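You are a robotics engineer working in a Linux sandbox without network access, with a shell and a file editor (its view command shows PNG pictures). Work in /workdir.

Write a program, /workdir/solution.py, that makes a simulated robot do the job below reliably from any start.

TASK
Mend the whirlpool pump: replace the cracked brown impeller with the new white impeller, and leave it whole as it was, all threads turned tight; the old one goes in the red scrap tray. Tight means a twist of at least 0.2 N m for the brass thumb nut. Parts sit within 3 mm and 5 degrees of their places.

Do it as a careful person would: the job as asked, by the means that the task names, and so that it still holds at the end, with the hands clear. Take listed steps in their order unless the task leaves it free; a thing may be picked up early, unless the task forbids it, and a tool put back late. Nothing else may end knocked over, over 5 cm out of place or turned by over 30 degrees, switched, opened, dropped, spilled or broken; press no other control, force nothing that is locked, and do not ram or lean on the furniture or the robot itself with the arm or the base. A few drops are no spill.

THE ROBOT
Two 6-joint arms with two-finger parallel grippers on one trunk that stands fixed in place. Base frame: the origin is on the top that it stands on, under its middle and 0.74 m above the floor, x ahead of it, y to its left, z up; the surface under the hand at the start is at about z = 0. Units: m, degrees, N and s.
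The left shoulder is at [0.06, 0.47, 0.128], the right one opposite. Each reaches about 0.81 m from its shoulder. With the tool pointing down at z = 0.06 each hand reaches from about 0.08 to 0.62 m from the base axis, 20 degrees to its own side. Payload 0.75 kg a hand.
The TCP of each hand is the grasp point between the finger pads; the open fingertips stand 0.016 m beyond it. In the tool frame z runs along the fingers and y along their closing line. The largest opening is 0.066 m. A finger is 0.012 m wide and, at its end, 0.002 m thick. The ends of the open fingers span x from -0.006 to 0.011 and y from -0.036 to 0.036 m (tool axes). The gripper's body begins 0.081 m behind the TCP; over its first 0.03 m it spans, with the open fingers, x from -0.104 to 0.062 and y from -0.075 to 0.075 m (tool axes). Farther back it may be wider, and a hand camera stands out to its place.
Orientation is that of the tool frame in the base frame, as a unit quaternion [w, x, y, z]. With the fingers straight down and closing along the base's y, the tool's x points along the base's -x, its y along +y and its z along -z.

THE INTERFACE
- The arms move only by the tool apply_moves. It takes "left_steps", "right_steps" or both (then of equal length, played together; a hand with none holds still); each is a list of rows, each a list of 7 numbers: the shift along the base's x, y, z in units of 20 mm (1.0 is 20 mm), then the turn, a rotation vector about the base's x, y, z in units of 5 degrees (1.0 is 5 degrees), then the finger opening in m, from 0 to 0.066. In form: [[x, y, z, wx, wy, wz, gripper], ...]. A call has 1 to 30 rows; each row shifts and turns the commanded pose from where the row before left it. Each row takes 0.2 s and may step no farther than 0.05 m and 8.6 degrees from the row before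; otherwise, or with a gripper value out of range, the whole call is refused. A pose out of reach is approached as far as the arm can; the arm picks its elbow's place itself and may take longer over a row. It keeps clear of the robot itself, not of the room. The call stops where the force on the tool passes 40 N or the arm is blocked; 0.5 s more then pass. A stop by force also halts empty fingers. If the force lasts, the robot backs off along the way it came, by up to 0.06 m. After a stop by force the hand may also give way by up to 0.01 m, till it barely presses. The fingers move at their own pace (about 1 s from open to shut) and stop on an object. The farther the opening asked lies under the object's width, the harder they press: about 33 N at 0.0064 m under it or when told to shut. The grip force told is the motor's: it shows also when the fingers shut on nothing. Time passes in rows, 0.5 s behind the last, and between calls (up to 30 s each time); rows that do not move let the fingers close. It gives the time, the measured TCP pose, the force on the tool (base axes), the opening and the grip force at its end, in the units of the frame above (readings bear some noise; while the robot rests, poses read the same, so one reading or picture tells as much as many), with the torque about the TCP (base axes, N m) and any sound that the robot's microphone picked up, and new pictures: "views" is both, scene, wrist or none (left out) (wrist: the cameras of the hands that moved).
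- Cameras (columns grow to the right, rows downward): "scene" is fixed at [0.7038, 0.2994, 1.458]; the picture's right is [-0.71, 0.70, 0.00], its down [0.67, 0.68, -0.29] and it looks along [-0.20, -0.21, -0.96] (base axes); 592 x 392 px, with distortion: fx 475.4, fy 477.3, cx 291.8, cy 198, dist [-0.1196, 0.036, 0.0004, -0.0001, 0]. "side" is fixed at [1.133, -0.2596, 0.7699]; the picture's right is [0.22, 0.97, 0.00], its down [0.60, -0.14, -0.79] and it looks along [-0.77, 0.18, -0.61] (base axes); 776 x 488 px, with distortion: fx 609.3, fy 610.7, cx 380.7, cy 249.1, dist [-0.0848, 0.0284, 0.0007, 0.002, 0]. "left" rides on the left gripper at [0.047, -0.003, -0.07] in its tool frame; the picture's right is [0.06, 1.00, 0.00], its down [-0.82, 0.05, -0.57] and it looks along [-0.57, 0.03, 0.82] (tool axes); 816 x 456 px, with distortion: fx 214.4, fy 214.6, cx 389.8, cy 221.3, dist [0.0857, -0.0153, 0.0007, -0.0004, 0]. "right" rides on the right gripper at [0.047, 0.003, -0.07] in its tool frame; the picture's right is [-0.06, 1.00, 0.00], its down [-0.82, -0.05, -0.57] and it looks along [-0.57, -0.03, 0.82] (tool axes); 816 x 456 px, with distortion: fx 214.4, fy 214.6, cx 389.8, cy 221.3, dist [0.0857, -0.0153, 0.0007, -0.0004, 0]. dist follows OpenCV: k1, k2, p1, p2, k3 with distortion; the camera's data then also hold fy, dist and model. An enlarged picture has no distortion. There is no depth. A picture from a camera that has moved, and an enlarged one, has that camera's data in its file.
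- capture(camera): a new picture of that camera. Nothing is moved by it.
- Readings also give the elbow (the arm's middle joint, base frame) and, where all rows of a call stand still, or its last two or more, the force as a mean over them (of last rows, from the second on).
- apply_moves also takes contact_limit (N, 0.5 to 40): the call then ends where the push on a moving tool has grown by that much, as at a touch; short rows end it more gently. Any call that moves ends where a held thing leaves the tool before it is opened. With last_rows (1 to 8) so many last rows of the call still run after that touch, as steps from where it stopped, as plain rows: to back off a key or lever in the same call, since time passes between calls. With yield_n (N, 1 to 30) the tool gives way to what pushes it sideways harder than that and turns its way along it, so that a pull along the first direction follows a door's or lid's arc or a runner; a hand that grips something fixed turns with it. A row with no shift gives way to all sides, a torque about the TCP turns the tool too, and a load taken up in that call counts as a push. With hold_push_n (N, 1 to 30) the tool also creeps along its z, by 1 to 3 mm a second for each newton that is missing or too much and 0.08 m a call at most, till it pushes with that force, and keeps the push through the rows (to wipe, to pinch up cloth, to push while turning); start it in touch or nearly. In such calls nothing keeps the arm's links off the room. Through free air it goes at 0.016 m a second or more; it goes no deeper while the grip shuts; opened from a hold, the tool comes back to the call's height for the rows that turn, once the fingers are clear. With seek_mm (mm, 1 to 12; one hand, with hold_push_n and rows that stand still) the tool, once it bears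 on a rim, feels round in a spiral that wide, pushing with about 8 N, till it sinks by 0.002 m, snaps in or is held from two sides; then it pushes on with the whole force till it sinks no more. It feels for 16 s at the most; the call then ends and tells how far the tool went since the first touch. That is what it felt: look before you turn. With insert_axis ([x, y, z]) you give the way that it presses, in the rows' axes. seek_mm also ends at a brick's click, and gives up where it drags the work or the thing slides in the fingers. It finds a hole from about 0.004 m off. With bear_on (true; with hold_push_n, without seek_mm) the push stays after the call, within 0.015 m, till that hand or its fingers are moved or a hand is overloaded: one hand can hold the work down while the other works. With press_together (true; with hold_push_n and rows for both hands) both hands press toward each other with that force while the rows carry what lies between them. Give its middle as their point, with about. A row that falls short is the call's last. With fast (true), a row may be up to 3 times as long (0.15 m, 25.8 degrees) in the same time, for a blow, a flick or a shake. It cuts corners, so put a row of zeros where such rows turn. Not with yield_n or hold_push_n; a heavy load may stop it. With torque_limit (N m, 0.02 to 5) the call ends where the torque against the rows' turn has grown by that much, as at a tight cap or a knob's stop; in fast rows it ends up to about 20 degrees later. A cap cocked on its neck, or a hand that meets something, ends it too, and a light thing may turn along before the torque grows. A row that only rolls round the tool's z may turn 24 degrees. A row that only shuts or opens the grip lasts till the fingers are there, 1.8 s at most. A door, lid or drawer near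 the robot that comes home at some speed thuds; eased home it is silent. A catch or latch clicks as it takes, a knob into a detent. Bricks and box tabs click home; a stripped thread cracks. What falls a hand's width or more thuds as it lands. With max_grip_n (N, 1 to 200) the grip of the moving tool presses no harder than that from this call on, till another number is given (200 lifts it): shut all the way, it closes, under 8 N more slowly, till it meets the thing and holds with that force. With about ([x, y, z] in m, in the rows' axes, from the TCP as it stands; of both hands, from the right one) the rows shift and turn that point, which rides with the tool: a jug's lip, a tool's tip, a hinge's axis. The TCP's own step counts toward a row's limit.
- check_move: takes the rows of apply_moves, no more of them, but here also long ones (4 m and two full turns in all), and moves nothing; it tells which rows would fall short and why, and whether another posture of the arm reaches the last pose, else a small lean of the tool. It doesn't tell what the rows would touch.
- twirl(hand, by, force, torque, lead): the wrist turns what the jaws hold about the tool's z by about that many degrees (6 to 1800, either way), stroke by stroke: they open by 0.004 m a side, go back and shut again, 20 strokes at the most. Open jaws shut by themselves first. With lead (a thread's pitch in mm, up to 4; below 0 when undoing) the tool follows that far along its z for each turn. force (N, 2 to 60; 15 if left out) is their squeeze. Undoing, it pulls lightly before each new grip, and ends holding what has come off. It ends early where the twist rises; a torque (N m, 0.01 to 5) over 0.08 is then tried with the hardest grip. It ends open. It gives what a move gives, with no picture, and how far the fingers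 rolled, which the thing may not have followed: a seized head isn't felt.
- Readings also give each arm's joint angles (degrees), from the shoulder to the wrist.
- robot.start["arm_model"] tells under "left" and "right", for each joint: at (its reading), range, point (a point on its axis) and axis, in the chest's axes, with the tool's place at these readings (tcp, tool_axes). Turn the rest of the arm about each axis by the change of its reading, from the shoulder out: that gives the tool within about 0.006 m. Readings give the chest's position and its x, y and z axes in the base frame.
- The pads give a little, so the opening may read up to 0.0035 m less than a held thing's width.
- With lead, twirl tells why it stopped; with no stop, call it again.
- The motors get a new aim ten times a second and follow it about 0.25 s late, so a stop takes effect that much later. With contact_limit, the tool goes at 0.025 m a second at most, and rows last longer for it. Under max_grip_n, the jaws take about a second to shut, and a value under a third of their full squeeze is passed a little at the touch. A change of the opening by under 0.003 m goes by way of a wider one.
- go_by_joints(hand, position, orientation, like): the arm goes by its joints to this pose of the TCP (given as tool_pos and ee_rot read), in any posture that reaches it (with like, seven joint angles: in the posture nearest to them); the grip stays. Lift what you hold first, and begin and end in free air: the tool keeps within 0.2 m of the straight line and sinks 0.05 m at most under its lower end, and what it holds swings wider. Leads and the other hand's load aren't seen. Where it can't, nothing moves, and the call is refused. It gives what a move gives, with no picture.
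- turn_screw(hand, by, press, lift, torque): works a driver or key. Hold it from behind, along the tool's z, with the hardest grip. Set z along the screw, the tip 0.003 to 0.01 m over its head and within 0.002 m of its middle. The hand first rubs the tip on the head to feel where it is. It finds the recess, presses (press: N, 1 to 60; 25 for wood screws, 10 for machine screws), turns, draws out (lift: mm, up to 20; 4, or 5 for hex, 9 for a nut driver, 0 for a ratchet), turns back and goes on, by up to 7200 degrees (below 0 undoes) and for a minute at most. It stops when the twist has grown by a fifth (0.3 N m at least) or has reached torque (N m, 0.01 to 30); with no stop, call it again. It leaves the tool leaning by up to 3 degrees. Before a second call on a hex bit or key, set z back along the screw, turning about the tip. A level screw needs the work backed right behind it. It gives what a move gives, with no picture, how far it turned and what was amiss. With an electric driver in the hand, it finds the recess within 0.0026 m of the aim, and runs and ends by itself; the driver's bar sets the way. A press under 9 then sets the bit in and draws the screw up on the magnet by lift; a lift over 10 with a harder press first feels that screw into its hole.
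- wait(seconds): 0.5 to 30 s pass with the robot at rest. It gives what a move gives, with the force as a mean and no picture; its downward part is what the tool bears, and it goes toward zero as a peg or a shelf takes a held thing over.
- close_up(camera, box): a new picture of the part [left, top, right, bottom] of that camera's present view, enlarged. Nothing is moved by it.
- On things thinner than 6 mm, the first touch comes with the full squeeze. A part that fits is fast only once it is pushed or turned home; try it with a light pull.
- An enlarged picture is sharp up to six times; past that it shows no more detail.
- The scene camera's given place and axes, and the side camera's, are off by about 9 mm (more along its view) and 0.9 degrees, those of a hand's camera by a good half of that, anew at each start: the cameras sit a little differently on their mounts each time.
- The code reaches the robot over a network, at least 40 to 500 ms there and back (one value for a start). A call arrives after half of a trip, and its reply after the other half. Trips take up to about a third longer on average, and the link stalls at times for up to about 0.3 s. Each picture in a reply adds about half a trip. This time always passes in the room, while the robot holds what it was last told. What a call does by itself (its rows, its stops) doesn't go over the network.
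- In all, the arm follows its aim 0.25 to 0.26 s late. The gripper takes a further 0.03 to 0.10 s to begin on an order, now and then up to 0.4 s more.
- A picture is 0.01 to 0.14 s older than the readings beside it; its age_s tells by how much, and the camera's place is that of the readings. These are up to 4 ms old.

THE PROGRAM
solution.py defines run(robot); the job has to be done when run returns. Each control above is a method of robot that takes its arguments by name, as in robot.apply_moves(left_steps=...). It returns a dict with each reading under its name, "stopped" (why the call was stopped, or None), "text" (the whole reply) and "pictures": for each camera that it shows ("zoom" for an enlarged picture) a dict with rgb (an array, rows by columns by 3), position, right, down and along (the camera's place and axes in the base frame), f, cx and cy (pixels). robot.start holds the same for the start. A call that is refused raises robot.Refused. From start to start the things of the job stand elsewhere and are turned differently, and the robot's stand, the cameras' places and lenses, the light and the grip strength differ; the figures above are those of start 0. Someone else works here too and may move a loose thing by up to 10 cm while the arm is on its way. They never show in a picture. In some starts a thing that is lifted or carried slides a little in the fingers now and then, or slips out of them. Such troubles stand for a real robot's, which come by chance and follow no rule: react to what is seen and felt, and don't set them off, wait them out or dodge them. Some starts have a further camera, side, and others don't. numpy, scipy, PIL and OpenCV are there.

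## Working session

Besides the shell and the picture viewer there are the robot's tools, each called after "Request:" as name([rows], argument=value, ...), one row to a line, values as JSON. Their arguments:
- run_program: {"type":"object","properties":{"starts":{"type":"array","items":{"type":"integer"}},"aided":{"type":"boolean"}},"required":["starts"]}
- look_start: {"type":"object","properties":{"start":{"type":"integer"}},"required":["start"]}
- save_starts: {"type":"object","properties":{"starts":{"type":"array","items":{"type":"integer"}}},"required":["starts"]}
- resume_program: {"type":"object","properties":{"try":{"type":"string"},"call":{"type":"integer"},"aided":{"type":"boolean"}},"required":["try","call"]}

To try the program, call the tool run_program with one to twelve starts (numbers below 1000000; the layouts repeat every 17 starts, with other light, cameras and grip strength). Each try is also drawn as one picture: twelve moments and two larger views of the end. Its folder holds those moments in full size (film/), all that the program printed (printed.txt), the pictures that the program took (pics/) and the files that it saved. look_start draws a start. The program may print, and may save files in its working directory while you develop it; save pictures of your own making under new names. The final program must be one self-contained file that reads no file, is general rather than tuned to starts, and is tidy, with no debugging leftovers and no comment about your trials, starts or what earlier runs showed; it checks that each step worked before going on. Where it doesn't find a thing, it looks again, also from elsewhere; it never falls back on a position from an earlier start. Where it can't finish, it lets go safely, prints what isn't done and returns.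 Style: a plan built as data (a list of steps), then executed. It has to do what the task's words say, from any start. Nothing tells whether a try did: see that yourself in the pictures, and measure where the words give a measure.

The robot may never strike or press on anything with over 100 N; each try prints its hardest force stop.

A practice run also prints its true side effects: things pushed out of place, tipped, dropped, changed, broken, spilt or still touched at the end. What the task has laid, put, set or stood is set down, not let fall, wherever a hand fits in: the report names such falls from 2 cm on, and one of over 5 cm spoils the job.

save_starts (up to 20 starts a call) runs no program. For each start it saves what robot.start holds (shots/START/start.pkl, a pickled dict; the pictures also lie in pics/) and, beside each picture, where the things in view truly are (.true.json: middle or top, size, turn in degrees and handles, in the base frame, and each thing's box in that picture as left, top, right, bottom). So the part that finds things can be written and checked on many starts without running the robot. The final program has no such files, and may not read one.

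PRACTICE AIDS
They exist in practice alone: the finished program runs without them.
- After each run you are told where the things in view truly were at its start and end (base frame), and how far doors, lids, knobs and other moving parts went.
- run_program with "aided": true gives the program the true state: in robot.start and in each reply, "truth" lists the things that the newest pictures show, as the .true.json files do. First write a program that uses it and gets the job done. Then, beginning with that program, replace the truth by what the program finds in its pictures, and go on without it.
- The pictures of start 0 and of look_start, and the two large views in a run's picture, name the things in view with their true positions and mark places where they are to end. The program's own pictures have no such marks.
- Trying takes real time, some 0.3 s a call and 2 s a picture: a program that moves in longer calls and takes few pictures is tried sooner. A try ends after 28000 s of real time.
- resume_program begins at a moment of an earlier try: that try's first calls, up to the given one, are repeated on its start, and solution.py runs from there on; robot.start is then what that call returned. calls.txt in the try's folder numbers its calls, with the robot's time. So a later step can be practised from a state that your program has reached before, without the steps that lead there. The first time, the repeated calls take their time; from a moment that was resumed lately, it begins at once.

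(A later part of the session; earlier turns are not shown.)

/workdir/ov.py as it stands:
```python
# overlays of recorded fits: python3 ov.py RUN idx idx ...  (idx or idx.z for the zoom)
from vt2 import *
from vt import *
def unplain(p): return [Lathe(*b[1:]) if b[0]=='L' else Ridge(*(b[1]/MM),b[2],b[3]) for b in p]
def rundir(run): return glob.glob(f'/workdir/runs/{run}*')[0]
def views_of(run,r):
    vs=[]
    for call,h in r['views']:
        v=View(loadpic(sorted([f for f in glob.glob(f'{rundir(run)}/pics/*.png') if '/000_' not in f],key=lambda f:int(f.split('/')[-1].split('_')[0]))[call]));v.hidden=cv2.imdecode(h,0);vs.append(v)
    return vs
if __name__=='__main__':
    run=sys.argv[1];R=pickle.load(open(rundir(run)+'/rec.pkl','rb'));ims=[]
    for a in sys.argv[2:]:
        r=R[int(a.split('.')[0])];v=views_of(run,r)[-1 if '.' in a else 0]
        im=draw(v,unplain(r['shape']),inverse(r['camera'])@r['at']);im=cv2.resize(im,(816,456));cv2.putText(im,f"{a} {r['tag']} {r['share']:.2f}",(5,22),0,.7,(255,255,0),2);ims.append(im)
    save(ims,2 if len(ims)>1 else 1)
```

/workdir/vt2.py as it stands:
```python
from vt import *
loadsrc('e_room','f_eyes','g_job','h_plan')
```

```bash
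cd /workdir && awk '$1>=505 && $1<=552' runs/020_start0/log.txt | cut -c1-190 | grep -v TRUTH | head -70; echo; awk '$1>=285 && $1<=365' runs/020_start14/log.txt | cut -c1-190 | head -120
```

```text
 505 1136.6  >r 1 p[293.5 5.1 208.9] y68 l17 lag[-3.7 -1.9 4.0] [-0.2  1.1  0.6] w48.0 F[3.1, 6.7, 8.1] T-0.06 
 506 1137.7  >r 1 p[293.9 5.7 207.4] y68 l17 lag[-3.3 -1.3 5.0] [0.1 1.2 0.7] w48.0 F[3.9, 7.8, 11.2] T-0.06 
 507 1138.8  >r 1 p[293.9 5.7 207.3] y68 l17 lag[-3.3 -1.3 7.4] [0.4 0.9 0.5] w48.0 F[5.0, 9.9, 14.2] T-0.04 
 508 1139.9  >r 1 p[293.9 5.7 207.3] y68 l18 lag[-3.3 -1.3 9.9] [0.5 0.8 0.5] w48.0 F[4.5, 10.0, 14.7] T-0.04 
 509 1141.1  >r 1 p[293.9 5.7 207.2] y68 l18 lag[-3.3 -1.3 12.3] [0.8 0.7 0.6] w48.0 F[3.8, 7.8, 16.3] T-0.04 
 510 1141.1  #161 cov 0.80 [295.1 8.5 158.0] y111.3 ax(0.2,1.1)
 510 1141.1  #162 pump30 0.66 [294.4 9.5 136.2] y110.8 ax(-0.0,0.1)
 510 1141.1  twist [-3.5  0.6  0. ]
 510 1141.1  = see_pump [-1.2 -0.3 21.9] y0.5 ax(0.9,-0.6)
 511 1143.6  >r 3 p[292.1 3.2 222.3] y68 l16 lag[-5.1 -3.8 -1.7] [-0.5  1.4  1. ] w48.0 F[-9.7, -16.5, -8.5] T0.02 
 511 1143.6  ALIGN cover [0.6 0.7 26.0] y0.0 ax(-0.0,-0.0) 0.0007
 512 1146.0   >r 7 p[292.0 5.8 211.7] y67 l19 lag[-4.4 -2.5 4.1] [-0.   1.3  0.6] w48.0 F[1.0, 2.0, 5.1] T-0.03 
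 513 1146.0   #163 cov 0.77 [293.5 10.1 162.6] y110.7 ax(0.0,-0.7)
 513 1146.0   #164 pump30 0.63 [294.1 10.0 136.6] y110.9 ax(-0.0,0.1)
 513 1146.0   twist [-3.5  0.6  0. ]
 513 1146.0   = see_pump [0.3 0.6 26.0] y-0.1 ax(-0.8,0.3)
 514 1148.3  >r 1 p[292.5 5.8 209.1] y67 l19 lag[-3.9 -2.5 4.0] [-0.1  1.1  0.5] w48.0 F[3.8, 5.8, 8.4] T-0.05 
 515 1149.6  >r 1 p[292.6 6.8 208.0] y67 l19 lag[-3.8 -1.5 5.4] [0.1 1.1 0.7] w48.0 F[-0.9, 0.1, 3.0] T-0.03 
 516 1150.8  >r 1 p[292.6 6.8 208.0] y67 l19 lag[-3.8 -1.5 7.9] [0.1 1.1 0.7] w48.0 F[3.5, 6.6, 10.6] T0.00 
 517 1152.0  >r 1 p[292.7 6.9 207.9] y67 l20 lag[-3.7 -1.4 10.3] [0.4 0.9 0.6] w48.0 F[4.4, 8.2, 14.8] T-0.07 
 518 1153.2  >r 1 p[293.0 7.3 207.8] y67 l20 lag[-3.4 -1.0 12.7] [0.6 0.7 0.5] w48.0 F[3.9, 7.7, 15.4] T-0.06 
 519 1154.4  >r 1 p[293.3 7.4 207.7] y67 l20 lag[-3.1 -0.9 15.1] [0.8 0.6 0.6] w48.0 F[3.3, 7.2, 16.6] T-0.05 
 520 1155.5  >r 1 p[293.3 7.3 207.6] y67 l21 lag[-3.1 -1.0 17.5] [1.3 0.3 0.5] w48.0 F[4.8, 7.4, 18.3] T-0.05 
 521 1155.5  #165 cov 0.79 [294.7 10.8 158.5] y111.2 ax(0.3,1.0)
 521 1155.5  #166 pump30 0.56 [294.3 10.0 136.6] y110.9 ax(-0.1,0.0)
 521 1155.5  twist [-3.4  0.6  0. ]
 521 1155.5  = see_pump [0.6 -0.7 21.9] y0.3 ax(0.7,-0.7)
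 522 1157.9  >r 3 p[291.4 4.1 217.3] y67 l18 lag[-5.0 -4.2 -1.9] [-0.9  1.5  0.8] w48.3 F[-8.1, -14.6, -8.2] T0.00 
 522 1157.9  ALIGN cover [-0.6 -0.7 26.0] y0.0 ax(-0.0,-0.0) 0.0007
 523 1160.3   >r 7 p[293.3 5.3 211.0] y67 l22 lag[-4.4 -2.4 3.3] [-0.1  1.   0.8] w48.3 F[1.3, 2.5, 4.2] T-0.06 
 524 1160.3   #167 cov 0.77 [295.4 10.4 162.0] y111.0 ax(-0.6,-1.3)
 524 1160.3   #168 pump30 0.48 [294.3 9.9 137.1] y110.9 ax(-0.1,0.0)
 525 1160.3   #169 cov 0.78 [295.4 10.4 162.0] y111.0 ax(-0.6,-1.3)
 525 1160.3   #170 pump30 0.34 [292.9 4.5 137.4] y110.7 ax(0.1,-0.4)
 525 1160.3   !!TROUBLE the pump is not where it was
 525 1160.3 RECOVER
 526 1165.2  >r 5 p[292.5 3.7 249.9] y67 l21 lag[-5.2 -4.0 -2.8] [-0.6  1.2  0.7] w48.3 F[-7.7, -14.9, -9.9] T-0.03 
 526 1165.2  OVERLOOK
 527 1169.2   >r 7 p[265.7 -49.3 315.2] y64 l18 lag[1.5 2.1 -9.3] [-1.7  1.7  0.5] w48.3 F[6.2, 11.4, 1.7] T0.03 
 528 1169.2   pattern dark 3 0.63 [246.7 57.2 136.6] y0.0 ax(0.0,0.0)
 528 1169.2   #171 pump3 0.24 [227.7 31.2 144.0] y0.0 ax(0.1,-0.2)
 530 1169.2   #172 pump27 0.55 [232.6 25.9 143.5] y-49.1 ax(-0.1,-0.0)
 530 1169.2   #173 pump30 0.37 [232.6 25.8 143.5] y-49.1 ax(-0.1,0.0)
 530 1169.2   !!TROUBLE the pump can't be made out
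 530 1169.2 SLIP_ON cover 0.021 0 12 0.0007
 531 1169.2  #174 cov 0.78 [267.0 -47.8 266.0] y108.3 ax(0.5,2.8)
 532 1177.8  >r 9 p[234.5 30.4 226.3] y67 l18 lag[-2.9 0.9 -11.9] [-2.   1.4  0.4] w48.3 F[8.5, 21.9, 5.2] T0.02 
 533 1177.8  #175 cov 0.78 [234.9 33.0 177.1] y111.4 ax(1.5,1.8)
 533 1177.8  #176 pump30 0.70 [285.6 10.2 147.0] y106.3 ax(2.1,0.6)
 533 1177.8  twist [-5.2 -0.7  0. ]
 533 1177.8  = see_pump [36.1 43.4 28.4] y5.1 ax(1.3,0.3)
 534 1184.2  >r 10 p[284.3 8.8 237.9] y63 l18 lag[-2.2 1.6 -10.9] [-1.8  1.7  0.8] w48.3 F[5.8, 14.0, 1.4] T-0.00 
 535 1186.6  >r 7 p[286.7 7.5 230.6] y62 l20 lag[-4.1 -2.1 3.3] [-0.2  1.1  0.4] w48.3 F[2.0, 3.8, 3.8] T-0.06 
 535 1186.6  ALIGN cover [0.0 0.0 26.0] y0.0 ax(0.0,-0.0) 0.0007
 536 1188.9   >r 7 p[286.9 7.1 222.5] y62 l20 lag[-3.8 -2.3 2.0] [-0.2  1.   0.6] w48.3 F[0.4, 2.9, 2.3] T-0.03 
 537 1188.9   #177 cov 0.76 [289.0 10.8 173.4] y106.2 ax(-0.1,0.3)
 537 1188.9   #178 pump30 0.22 [289.0 11.1 148.9] y106.4 ax(-0.1,0.0)
 538 1188.9   #179 cov 0.77 [289.0 10.7 173.4] y106.1 ax(-0.1,0.3)
 538 1188.9   #180 pump30 0.36 [299.7 11.1 138.1] y111.5 ax(-0.2,-0.1)
 538 1188.9   !!TROUBLE the pump is not where it was
 538 1188.9 RECOVER
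 539 1194.0  >r 5 p[286.6 6.4 262.9] y63 l20 lag[-4.1 -3.0 -2.6] [-0.5  1.1  0.9] w48.3 F[-8.6, -17.0, -11.2] T0.03 
 539 1194.0  OVERLOOK
 540 1198.0   >r 5 p[259.0 -47.6 327.7] y65 l18 lag[-0.2 3.0 -9.0] [-1.7  1.6  0.7] w48.3 F[7.1, 13.5, 6.1] T-0.03 
 541 1198.0   pattern dark 3 0.63 [231.7 110.5 148.7] y0.0 ax(0.0,0.0)
 541 1198.0   #181 pump3 0.09 [236.2 113.3 155.5] y-0.0 ax(0.0,0.0)
 543 1198.0   #182 pump27 0.00 [234.7 117.9 155.3] y-134.7 ax(-0.1,-0.0)
 543 1198.0   #183 pump30 0.26 [235.0 118.0 155.3] y-134.9 ax(-0.2,-0.0)
 543 1198.0   !!TROUBLE the pump can't be made out
 543 1198.0 SLIP_ON cover 0.021 0 12 0.0007

 285  613.1   >r 6 p[90.9 147.9 91.3] y-264 l18 lag[0.5 -1.8 -13.9] [-1.3  0.6  0.5] w66.1 F[-0.5, -9.5, -4.3] T0.00 
 286  613.1  TRUTH cove 91 151 32 y149 t0
 286  613.1  #75 cov 0.76 [91.3 150.5 -6.3] y150.4 ax(-0.0,0.0)
 286  613.1 PICK brown impeller
 286  613.1  = best_grip (right 73.29 10)
 287  622.8  >r 19 p[170.2 -96.8 211.1] y74 l9 lag[-0.7 3.4 -4.4] [-0.8  0.6  0.9] w43.8 F[2.8, 12.7, 4.7] T-0.06 
 288  622.8  TRUTH nut 387 -149 19 y151 t0 | leaf 395 -424 133 y140 t0 | tray 511 -254 7 y134 t0
 288  622.8  #76 pump30 0.79 [171.1 -98.1 133.0] y128.4 ax(0.3,-0.6)
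 288  622.8  #77 imp 0.78 [171.2 -98.2 137.1] y129.2 ax(-0.1,-1.4)
 288  622.8  twist [ 0. -1.  0.]
 288  622.8  = see_pump [-0.1 0.1 4.1] y0.8 ax(-0.4,0.8)
 289  628.4  >r 7 p[168.7 -95.7 203.4] y74 l11 lag[-0.7 0.8 5.2] [0.6 0.5 0.6] w43.8 F[0.7, 0.8, 2.9] T-0.08 
 290  630.6  >r 7 p[170.8 -100.7 196.9] y73 l10 lag[-1.0 0.1 4.2] [0.6 0.5 0.6] w43.8 F[-0.2, 2.1, 4.8] T-0.05 
 291  630.6  TRUTH moto 173 -99 81 y127 t0 | nut 0 -269 19 y-168 t0 | tray 383 39 15 y138 t0
 291  630.6  #78 imp 0.74 [171.7 -99.1 137.1] y129.0 ax(-0.7,-0.7)
 292  632.8  >r 3 p[171.3 -101.1 171.1] y73 l10 lag[-0.5 -0.3 4.3] [0.6 0.5 0.8] w43.8 F[1.1, 1.0, 4.3] T-0.08 
 293  632.8  #79 imp 0.65 [172.1 -99.2 137.4] y127.9 ax(0.1,-0.3)
 294  634.9  >r 1 p[171.0 -101.2 169.7] y73 l10 lag[-0.8 -0.4 2.9] [0.4 0.5 0.8] w22.9 F[-2.0, -4.1, 3.5] T-0.04 
 295  635.9  >r 1 p[170.9 -101.1 169.7] y74 l9 lag[-0.9 -0.3 -3.1] [0.  0.5 0.8] w22.9 F[-2.5, -5.9, -9.8] T-0.03 
 296  636.9  >r 1 p[171.0 -101.3 174.5] y74 l9 lag[-0.8 -0.5 -4.3] [-0.4  0.6  0.8] w22.9 F[-1.1, -4.6, -6.4] T-0.04  heard: pop
 297  638.0  >r 1 p[171.1 -101.4 178.4] y73 l9 lag[-0.7 -0.6 -6.4] [-0.7  0.7  0.8] w22.9 F[-0.5, -0.3, -7.0] T-0.04 
 298  639.0  >r 1 p[171.1 -101.1 183.7] y73 l9 lag[-0.7 -0.3 -7.1] [-0.8  0.7  0.8] w22.9 F[0.4, -0.7, -6.6] T-0.01 
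 299  639.0  TRUTH impe 173 -99 170 y127 t1
 299  639.0  #80 imp 0.70 [171.9 -99.7 151.0] y127.9 ax(0.3,0.4)
 299  639.0  #81 pump5 0.84 [171.8 -99.1 132.2] y128.3 ax(0.2,0.3)
 299  639.0  twist [-0.1 -1.4  0. ]
 299  639.0  = see_pump [-0.5 0.4 18.8] y-0.4 ax(0.0,-0.1)
 300  641.1  >r 3 p[170.6 -100.5 211.2] y73 l9 lag[-1.2 0.3 -9.6] [-1.2  0.9  0.8] w22.9 F[-0.1, 1.9, -6.4] T-0.00 
 301  646.8 >r 14 p[273.1 -36.0 168.6] y-228 l0 lag[-0.4 2.5 -11.4] [-1.7  1.9  0.1] w22.9 F[9.3, 18.7, 4.5] T-0.04 
 302  646.8 TRUTH impe 274 -37 154 y-174 t10
 302  646.8 #82 imp 0.69 [274.1 -39.2 135.9] y-173.2 ax(-3.9,8.7)
 303  646.8 TRUTH nut -90 -209 19 y-144 t0
 303  646.8 pattern red 3 0.85 [398.0 33.5 0.0] y137.4 ax(0.0,0.0)
 303  646.8 PUT_DOWN brown impeller
 304  646.8  #83 imp 0.69 [274.0 -39.2 135.9] y-173.4 ax(-3.9,8.8)
 304  646.8  !!TROUBLE there is no room to put the brown impeller down
 304  646.8 RECOVER
 305  650.9  >r 5 p[271.8 -38.3 222.5] y-227 l0 lag[-1.7 0.2 -2.5] [-0.8  1.6  0.5] w22.9 F[-9.0, -16.3, -7.7] T-0.00 
 305  650.9 PUT_DOWN brown impeller
 306  650.9  TRUTH impe 273 -39 208 y-174 t9
 306  650.9  #84 imp 0.67 [273.0 -41.0 189.7] y-173.3 ax(-4.5,8.1)
 307  660.0  >r 26 p[-57.2 -127.4 78.3] y-263 l9 lag[2.8 -5.0 0.5] [-0.2  0.2  0.7] w22.9 F[2.5, -8.7, -1.3] T0.05 
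 308  660.0  TRUTH impe 561 -70 16 y133 t0 | impe -58 -124 66 y150 t0
 308  660.0  #85 imp 0.73 [-57.2 -125.3 45.3] y150.3 ax(0.2,0.4)
 309  662.2  >r 4 p[-58.7 -122.7 46.2] y-263 l10 lag[1.5 -0.3 5.2] [0.1 0.3 0.1] w22.9 F[-0.7, 1.2, 4.4] T-0.04 
 310  663.3  >r 1 p[-59.1 -122.7 43.1] y-263 l10 lag[1.1 -0.3 5.1] [0.1 0.3 0.1] w22.9 F[-0.3, 1.9, 5.3] T-0.08 
 311  664.3  >r 1 p[-59.0 -123.1 39.4] y-263 l10 lag[1.2 -0.7 4.4] [0.2 0.4 0.3] w22.9 F[0.0, 2.1, 4.8] T-0.08 
 312  665.4  >r 1 p[-59.0 -123.7 36.0] y-263 l10 lag[1.2 -1.3 4.0] [0.2 0.2 0.3] w22.9 F[-0.8, 1.9, 5.0] T-0.07 
 313  666.4  >r 1 p[-58.9 -124.0 32.4] y-263 l10 lag[1.3 -1.6 3.4] [0.2 0.2 0.3] w22.9 F[0.3, 0.9, 5.0] T-0.07 
 314  667.5  >r 1 p[-58.9 -123.8 29.4] y-263 l10 lag[1.3 -1.4 3.4] [0.2 0.4 0.3] w22.9 F[-0.6, 1.6, 5.3] T-0.06 
 315  668.5  >r 1 p[-59.1 -123.3 28.0] y-263 l10 lag[1.1 -0.9 5.0] [0.2 0.3 0.1] w22.9 F[0.0, -0.1, 9.5] T-0.05 
 315  668.5  LET_GO right
 316  670.0   >r 2 p[-59.1 -124.7 26.4] y-263 l10 lag[1.5 -1.7 3.6] [0.2 0.3 0.7] w43.7 F[-1.2, 2.1, 4.1] T0.10 
 317  671.9   >r 5 p[-57.4 -127.6 61.3] y-263 l9 lag[3.2 -4.6 -6.5] [-1.  -0.2  0.8] w43.7 F[-1.6, 1.3, -7.2] T0.06 
 318  671.9  TRUTH impe -61 -120 16 y151 t0
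 318  671.9  #86 imp 0.77 [-59.4 -121.4 -6.3] y152.9 ax(-0.3,-1.0)
 318  671.9 PICK brown impeller
 318  671.9  = best_grip (right 108.9 20)
 319  678.5  >r 12 p[-55.7 -128.9 71.9] y-251 l20 lag[3.1 -4.8 -0.4] [-0.2  0.4  0.3] w43.7 F[3.6, -7.4, -0.6] T-0.07 
 320  678.5  #87 imp 0.69 [-58.8 -120.8 -5.4] y152.9 ax(-0.2,-1.2)
 321  682.5  >r 7 p[-58.9 -124.8 55.1] y-251 l20 lag[0.7 -1.5 5.1] [0.3 0.5 0.5] w43.7 F[0.3, 1.1, 5.1] T-0.12 
 322  684.7  >r 7 p[-57.8 -123.8 54.8] y-251 l20 lag[1.3 -1.2 4.8] [0.3 0.4 0.4] w43.7 F[0.3, 2.7, 4.7] T-0.07 
 323  684.7  #88 imp 0.68 [-58.5 -120.8 -5.0] y152.9 ax(-0.3,-1.4)
 324  686.8  >r 3 p[-56.5 -124.9 29.5] y-251 l20 lag[2.6 -2.3 5.7] [0.4 0.4 0.3] w43.7 F[-1.4, 1.4, 5.6] T0.05 
 325  686.8  #89 imp 0.58 [-58.5 -120.5 -4.1] y152.3 ax(-0.4,-1.2)
 326  688.8  >r 1 p[-57.0 -125.3 29.1] y-251 l20 lag[2.1 -2.7 5.3] [0.3 0.5 0.8] w22.9 F[-1.4, 0.9, 6.0] T0.08 
 327  690.7  >r 5 p[-56.4 -128.6 61.2] y-251 l18 lag[2.7 -6.0 -7.6] [-1.5  0.1  0.6] w22.9 F[-1.4, 1.5, -9.0] T-0.07 
 328  699.0 >r 29 p[289.3 -37.6 179.9] y-228 l0 lag[2.4 -0.7 -0.1] [-0.8  1.6  0.8] w22.9 F[-7.8, -16.4, -6.2] T0.04 
 329  699.0 TRUTH impe 291 -39 164 y175 t20
 329  699.0 #90 imp 0.61 [293.1 -42.8 146.6] y174.6 ax(-11.9,14.6)
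 329  699.0 #91 imp 0.67 [293.4 -43.1 146.4] y176.3 ax(-12.8,16.4)
 330  699.0 TRUTH cove 91 151 32 y149 t0
 330  699.0 pattern red 3 0.83 [381.6 47.4 0.0] y140.4 ax(0.0,0.0)
 330  699.0 PUT_DOWN brown impeller
 331  699.0  TRUTH nut 387 -149 19 y151 t0
 331  699.0  #92 imp 0.67 [293.4 -43.1 146.4] y176.4 ax(-12.9,16.6)
 332  709.7  >r 26 p[376.9 40.8 78.9] y37 l21 lag[0.1 -3.4 -3.8] [-0.7  0.4  0.8] w22.9 F[-7.2, -12.9, 0.6] T0.01 
 333  709.7  TRUTH impe 380 45 65 y78 t1
 333  709.7  #93 imp 0.65 [381.4 43.5 44.8] y81.2 ax(0.4,1.2)
 334  712.0  >r 4 p[377.5 41.8 48.1] y37 l22 lag[0.7 -2.2 2.1] [-0.3  0.1  0.7] w22.9 F[0.8, 2.4, 5.2] T-0.06 
 335  713.0  >r 1 p[377.6 42.2 45.5] y37 l22 lag[0.8 -1.8 2.5] [-0.3  0.1  0.7] w22.9 F[0.7, 1.1, 4.4] T-0.07 
 336  714.0  >r 1 p[377.6 42.4 41.8] y37 l22 lag[0.8 -1.6 1.8] [-0.3  0.1  0.7] w22.9 F[0.9, 1.1, 4.7] T-0.06 
 337  715.0  >r 1 p[377.9 42.3 38.1] y37 l21 lag[1.1 -1.7 1.1] [-0.4  0.4  0.8] w22.9 F[2.2, 2.1, 3.5] T-0.05 
 338  716.1  >r 1 p[377.9 42.4 35.5] y37 l22 lag[1.1 -1.6 1.5] [-0.3  0.2  0.8] w22.9 F[0.7, 2.2, 4.6] T-0.05 
 339  717.1  >r 1 p[378.3 43.0 34.2] y37 l22 lag[1.5 -1.0 3.2] [-0.1 -0.1  0.9] w22.9 F[4.5, 8.3, 7.9] T-0.04 
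 340  718.2  >r 1 p[378.5 43.2 34.2] y37 l22 lag[1.7 -0.8 6.2] [-0.1 -0.2  0.9] w22.9 F[0.1, -0.3, 7.9] T-0.04 
 341  719.2  >r 1 p[379.5 44.4 34.3] y37 l22 lag[2.7 0.4 9.3] [ 0.3 -0.4  1. ] w22.9 F[3.5, 5.6, 11.9] T-0.05 
 341  719.2  LET_GO right
 342  720.8   >r 2 p[379.9 43.2 31.8] y37 l22 lag[1.1 -3.4 -0.4] [-0.1 -0.   0.7] w43.6 F[-8.1, -13.8, 2.4] T0.09 
 343  722.7   >r 5 p[378.1 41.3 53.3] y36 l20 lag[-0.7 -5.3 -23.9] [-1.9  1.2  0.2] w44.0 F[1.3, 2.7, -7.1] T0.04 
 344  722.7  TRUTH impe 378 54 20 y75 t0 | tray 384 39 15 y138 t0 | tray 511 -254 7 y134 t0
 344  722.7  #94 imp 0.69 [379.9 52.3 0.1] y73.3 ax(-0.3,0.1)
 345  728.4 >r 11 p[358.3 6.9 152.3] y59 l19 lag[0.7 -2.0 -1.5] [-0.4  0.4  0.6] w44.0 F[-8.5, -14.5, -3.9] T-0.04 
 346  728.4 TRUTH moto 173 -99 81 y127 t0 | nut 0 -269 19 y-168 t0 | leaf 395 -424 133 y140 t0
 346  728.4 #95 imp 0.68 [379.5 55.1 -0.4] y73.6 ax(-0.4,0.1)
 347  728.4 TRUTH nut -90 -209 19 y-144 t0
 347  728.4 pattern red 3 0.83 [382.5 44.5 0.0] y139.1 ax(0.0,0.0)
 347  728.4 SLIP_ON white impeller 0.026 0.004 20 0.0007
 347  728.4  PICK white impeller
 347  728.4   = best_grip (left -32.44 50)
 349  739.7   >r 22 p[300.1 -470.1 335.6] y1 l15 lag[2.1 -0.1 3.8] [0.5 0.1 0.9] w44.0 F[7.3, -0.6, 6.1] T0.03 
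 350  745.2   >l 16 p[160.8 250.7 124.4] y-65 l0 lag[-2.4 4.4 7.4] [-0.7  0.8 -0.1] w44.8 F[-0.3, -0.7, 4.6] T-0.01 
 352  745.2   = calibrate 0.9604
 353  754.4   >l 25 p[550.9 -68.2 71.1] y-33 l49 lag[-3.2 1.9 -5.4] [ 0.1  0.6 -0.9] w44.3 F[-12.8, 17.4, 0.6] T-0.02 
 354  754.4   #96 imp 0.46 [556.4 -83.0 7.2] y11.2 ax(-0.9,1.5)
 354  754.4   !!TROUBLE the white impeller is not where it should be
 354  754.4 RECOVER
 355  758.0  >l 1 p[550.9 -68.3 70.9] y-34 l49 lag[-3.2 1.8 -5.6] [ 0.2  0.9 -1.1] w59.1 F[-15.2, 19.5, 0.9] T-0.07 
 356  759.8  >l 5 p[546.6 -62.2 94.3] y-33 l47 lag[-3.5 2.9 -27.2] [ 1.7  2.  -0.8] w59.1 F[8.9, -11.2, -5.3] T-0.06 
 356  759.8 SLIP_ON white impeller 0.026 0.004 20 0.0007
 356  759.8  PICK white impeller
 356  759.8   LOCATE white impeller
 358  770.7    >l 24 p[299.7 471.7 336.9] y-0 l15 lag[1.5 1.7 5.1] [-1.   0.4 -0.1] w59.1 F[4.6, 0.0, 0.7] T0.05 
 359  778.1    >r 26 p[500.9 -121.3 140.9] y39 l29 lag[-1.9 -3.9 -2.7] [-0.4  0.8  0.4] w44.0 F[-10.7, -9.3, -1.7] T0.03 
 360  778.1    #97 imp 0.69 [563.9 -69.2 -1.7] y10.2 ax(-0.0,0.3)
 360  778.1   = best_grip (left -31.93 50)
 361  789.4   >r 20 p[301.7 -468.7 336.3] y1 l15 lag[3.7 1.3 4.5] [ 0.5 -0.2  0.8] w44.0 F[7.7, 1.7, 6.1] T-0.06 
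 362  797.8   >l 30 p[560.7 -59.6 71.0] y-33 l49 lag[1.4 6.6 -3.8] [ 0.1  0.8 -0.8] w44.6 F[-14.7, 18.0, 0.3] T-0.06 
 363  797.8   #98 imp 0.43 [557.4 -84.5 5.5] y9.6 ax(-0.3,1.2)
 363  797.8   !!TROUBLE the white impeller is not where it should be
```

```bash
cd /workdir && export OMP_NUM_THREADS=1 && python3 ov.py 020_start14 96 97 98 89 && cp pics/a.png pics/b.png && python3 ov.py 020_start0 161 162 168 170 171 176; awk '$1>=455 && $1<=505' runs/020_start0/log.txt | cut -c1-170 | grep -v '>r 1 ' | grep -v twist | head -70
```

```text
 455 1047.5   >r 20 p[-30.4 -215.6 119.6] y-251 l10 lag[-2.5 -2.9 9.4] [-0.3  0.8  0.6] w65.5 F[-1.0, 1.4, 5.7] T0.01 
 456 1047.5   #137 cov 0.76 [-26.5 -212.2 0.3] y150.9 ax(-1.1,0.5)
 457 1051.7   >r 7 p[-25.7 -213.4 95.9] y-252 l10 lag[-2.3 -3.0 9.0] [-0.2  1.2  0.5] w65.5 F[-0.7, 0.3, 4.0] T0.00 
 458 1054.2   >r 7 p[-27.6 -213.7 93.3] y-252 l10 lag[-2.9 -3.7 9.1] [-0.2  1.2  0.1] w65.5 F[-1.0, 1.6, 5.5] T-0.01 
 459 1054.2   #138 cov 0.73 [-26.6 -211.8 0.1] y150.7 ax(-1.2,0.5)
 460 1057.0   >r 5 p[-27.2 -212.9 51.2] y-252 l10 lag[-2.5 -2.9 9.3] [-0.4  0.9  0.2] w65.5 F[-0.5, 0.9, 5.9] T0.04 
 461 1057.0   #139 cov 0.76 [-26.8 -211.7 0.6] y150.5 ax(-1.3,0.6)
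 463 1062.4   >r 6 p[-25.2 -218.3 100.0] y-251 l8 lag[-0.5 -8.3 -1.9] [-2.2  0.3  0.5] w48.0 F[-0.3, -0.4, -10.2] T-0.02 
 464 1062.4  TRUTH cove -19 -218 83 y154 t2
 464 1062.4  #140 cov 0.75 [-24.2 -217.9 50.5] y150.8 ax(-1.8,2.1)
 465 1071.5  >r 27 p[232.7 25.3 238.6] y69 l9 lag[-4.7 -2.9 -0.4] [-0.6  1.2  0.6] w48.0 F[-7.6, -21.1, -13.1] T0.05 
 466 1071.5  TRUTH cove 238 26 220 y113 t2 | impe 113 166 20 y98 t0
 466 1071.5  #141 cov 0.79 [232.5 26.9 189.1] y111.9 ax(1.3,0.6)
 466 1071.5  #142 pump30 0.67 [289.8 9.0 139.1] y105.4 ax(1.2,0.6)
 466 1071.5  = see_pump [32.2 51.6 49.0] y6.5 ax(-0.1,-0.1)
 467 1077.7  >r 8 p[289.8 8.7 227.1] y63 l8 lag[-0.9 0.5 -13.5] [-1.9  1.5  0. ] w48.0 F[13.1, 25.5, 7.9] T-0.00 
 468 1080.0  >r 7 p[290.1 8.8 214.9] y63 l10 lag[-3.2 -2.8 1.4] [-0.6  1.3  0.4] w48.0 F[-6.2, -10.5, -6.0] T-0.04 
 468 1080.0  ALIGN cover [0.0 0.0 26.0] y0.0 ax(-0.0,-0.0) 0.0007
 469 1082.5   >r 7 p[289.8 8.4 217.8] y63 l11 lag[-4.1 -2.6 3.6] [0.  1.3 0.3] w48.0 F[1.4, 3.4, 3.9] T0.01 
 470 1085.2   >r 7 p[289.7 9.1 215.4] y63 l10 lag[-4.8 -1.7 2.6] [-0.   1.3  0.3] w48.0 F[2.5, 5.6, 4.8] T0.02 
 471 1087.7   >r 7 p[290.0 7.8 212.6] y63 l10 lag[-5.1 -2.5 -0.3] [-0.6  1.7  0.3] w48.0 F[-7.5, -15.6, -7.3] T0.00 
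 472 1090.3   >r 7 p[291.9 8.6 218.2] y63 l11 lag[-3.8 -2.0 2.3] [-0.1  1.1  0.6] w48.0 F[1.0, 3.0, 2.5] T-0.02 
 473 1090.3   TRUTH cove 296 9 200 y107 t1
 473 1090.3   #143 cov 0.77 [293.6 11.0 168.8] y105.4 ax(-0.6,-0.4)
 473 1090.3   #144 pump30 0.30 [292.4 10.5 139.9] y105.5 ax(-0.1,0.0)
 474 1090.3   TRUTH cove 296 9 199 y107 t1 | nut 328 238 19 y-163 t0
 474 1090.3   #145 cov 0.76 [293.6 11.0 168.8] y105.4 ax(-0.6,-0.4)
 474 1090.3   #146 pump30 0.56 [294.5 8.9 136.0] y110.6 ax(-0.1,-0.5)
 474 1090.3   = see_pump [2.5 -0.0 32.8] y-5.2 ax(0.3,0.5)
 474 1090.3   = see_pump [2.5 -0.0 32.8] y-5.2 ax(0.3,0.5)
 475 1095.5   >r 7 p[293.9 6.1 213.4] y68 l10 lag[-3.4 -2.0 4.2] [0.1 1.2 0.5] w48.0 F[0.9, 2.5, 3.9] T-0.03 
 476 1095.5   TRUTH cove 298 7 195 y112 t2
 476 1095.5   #147 cov 0.82 [294.8 8.3 164.0] y110.6 ax(0.1,-0.2)
 476 1095.5   #148 pump30 0.70 [294.8 8.3 136.0] y110.5 ax(-0.1,-0.0)
 476 1095.5   = see_pump [0.1 -0.1 28.0] y0.1 ax(-0.2,-0.1)
 481 1101.0  TRUTH cove 298 7 189 y113 t2 | leaf 378 -398 133 y140 t0
 481 1101.0  #149 cov 0.82 [294.7 8.0 157.8] y110.8 ax(0.3,1.6)
 481 1101.0  #150 pump30 0.74 [294.4 8.2 135.8] y110.5 ax(0.0,0.0)
 481 1101.0  = see_pump [-0.3 -0.2 22.0] y0.3 ax(1.3,-0.8)
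 482 1103.5  >r 3 p[293.2 5.2 226.6] y69 l10 lag[-4.1 -2.9 -1.5] [-0.6  1.4  0.7] w48.0 F[-9.5, -18.7, -9.8] T-0.02 
 482 1103.5  ALIGN cover [0.0 0.0 26.0] y0.0 ax(-0.0,-0.0) 0.0007
 483 1106.0   >r 7 p[293.2 6.5 209.2] y68 l12 lag[-3.7 -1.3 1.5] [-0.3  1.2  0.7] w48.0 F[2.9, 5.7, 4.5] T-0.01 
 484 1108.5   >r 7 p[292.7 5.1 213.5] y68 l12 lag[-4.3 -2.2 4.7] [-0.1  1.2  0.7] w48.0 F[0.4, 3.3, 3.9] T-0.06 
 485 1111.1   >r 7 p[293.5 5.8 209.6] y68 l12 lag[-4.2 -2.2 3.2] [-0.1  1.2  0.5] w48.0 F[2.4, 4.1, 4.5] T-0.01 
 486 1111.1   TRUTH moto 295 9 81 y107 t0 | cove 297 7 191 y112 t2
 486 1111.1   #151 cov 0.79 [294.6 8.4 160.2] y110.4 ax(-0.0,-0.2)
 486 1111.1   #152 pump30 0.77 [294.7 8.4 136.1] y110.6 ax(-0.1,0.0)
 486 1111.1   = see_pump [0.1 0.0 24.1] y-0.2 ax(-0.3,-0.0)
 492 1117.8  TRUTH cove 298 8 189 y113 t1 | tray 98 160 15 y150 t0 | tray 516 -248 7 y135 t0
 492 1117.8  #153 cov 0.80 [294.6 8.4 158.2] y110.8 ax(0.2,1.5)
 492 1117.8  #154 pump30 0.77 [294.2 8.3 136.2] y110.6 ax(-0.0,0.1)
 492 1117.8  = see_pump [-0.1 -0.4 22.0] y0.2 ax(1.2,-0.7)
 493 1120.5  >r 3 p[292.8 4.7 221.1] y68 l12 lag[-4.9 -3.3 -1.8] [-0.7  1.5  0.9] w48.0 F[-9.5, -17.2, -10.4] T0.01 
 493 1120.5  ALIGN cover [0.7 -0.6 26.0] y0.0 ax(-0.0,-0.0) 0.0007
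 494 1122.9   >r 7 p[293.1 6.5 211.3] y68 l15 lag[-4.5 -2.0 3.6] [-0.1  1.4  0.5] w48.0 F[0.7, 2.4, 4.1] T-0.02 
 495 1122.9   TRUTH cove 297 8 192 y112 t2 | impe 295 9 155 y-129 t0 | nut 237 296 19 y-166 t0 | nut 121 -156 19 y59 t0
 495 1122.9   #155 cov 0.79 [294.3 10.0 162.0] y110.3 ax(0.0,-0.7)
 495 1122.9   #156 pump30 0.62 [294.2 8.6 136.4] y110.6 ax(-0.0,-0.0)
 495 1122.9   = see_pump [1.3 -0.5 25.7] y-0.2 ax(-0.7,0.2)
 501 1129.6  TRUTH cove 298 8 188 y113 t1 | impe 113 166 20 y98 t0
 501 1129.6  #157 cov 0.80 [295.1 9.1 157.8] y110.7 ax(0.0,1.3)
 501 1129.6  #158 pump30 0.71 [294.5 9.0 135.9] y110.7 ax(-0.0,0.1)
 501 1129.6  = see_pump [-0.1 -0.6 21.8] y0.0 ax(1.1,-0.5)
 502 1132.2  >r 3 p[292.9 5.3 222.8] y68 l14 lag[-4.7 -3.2 -1.5] [-0.7  1.4  0.7] w48.0 F[-9.5, -17.9, -9.4] T0.04 
 502 1132.2  ALIGN cover [-0.7 0.6 26.0] y0.0 ax(-0.0,-0.0) 0.0007
 503 1134.6   >r 7 p[293.1 4.8 211.0] y68 l17 lag[-4.1 -2.2 3.6] [-0.2  1.1  0.6] w48.0 F[0.0, 1.9, 3.6] T-0.04 
 504 1134.6   TRUTH cove 297 6 192 y113 t2 | nut 328 238 19 y-163 t0
 504 1134.6   #159 cov 0.80 [294.6 8.5 161.8] y110.7 ax(-0.3,-0.6)
 504 1134.6   #160 pump30 0.70 [294.5 9.3 136.3] y110.7 ax(-0.0,-0.0)
 504 1134.6   = see_pump [-0.8 0.1 25.5] y0.0 ax(-0.4,0.4)
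```

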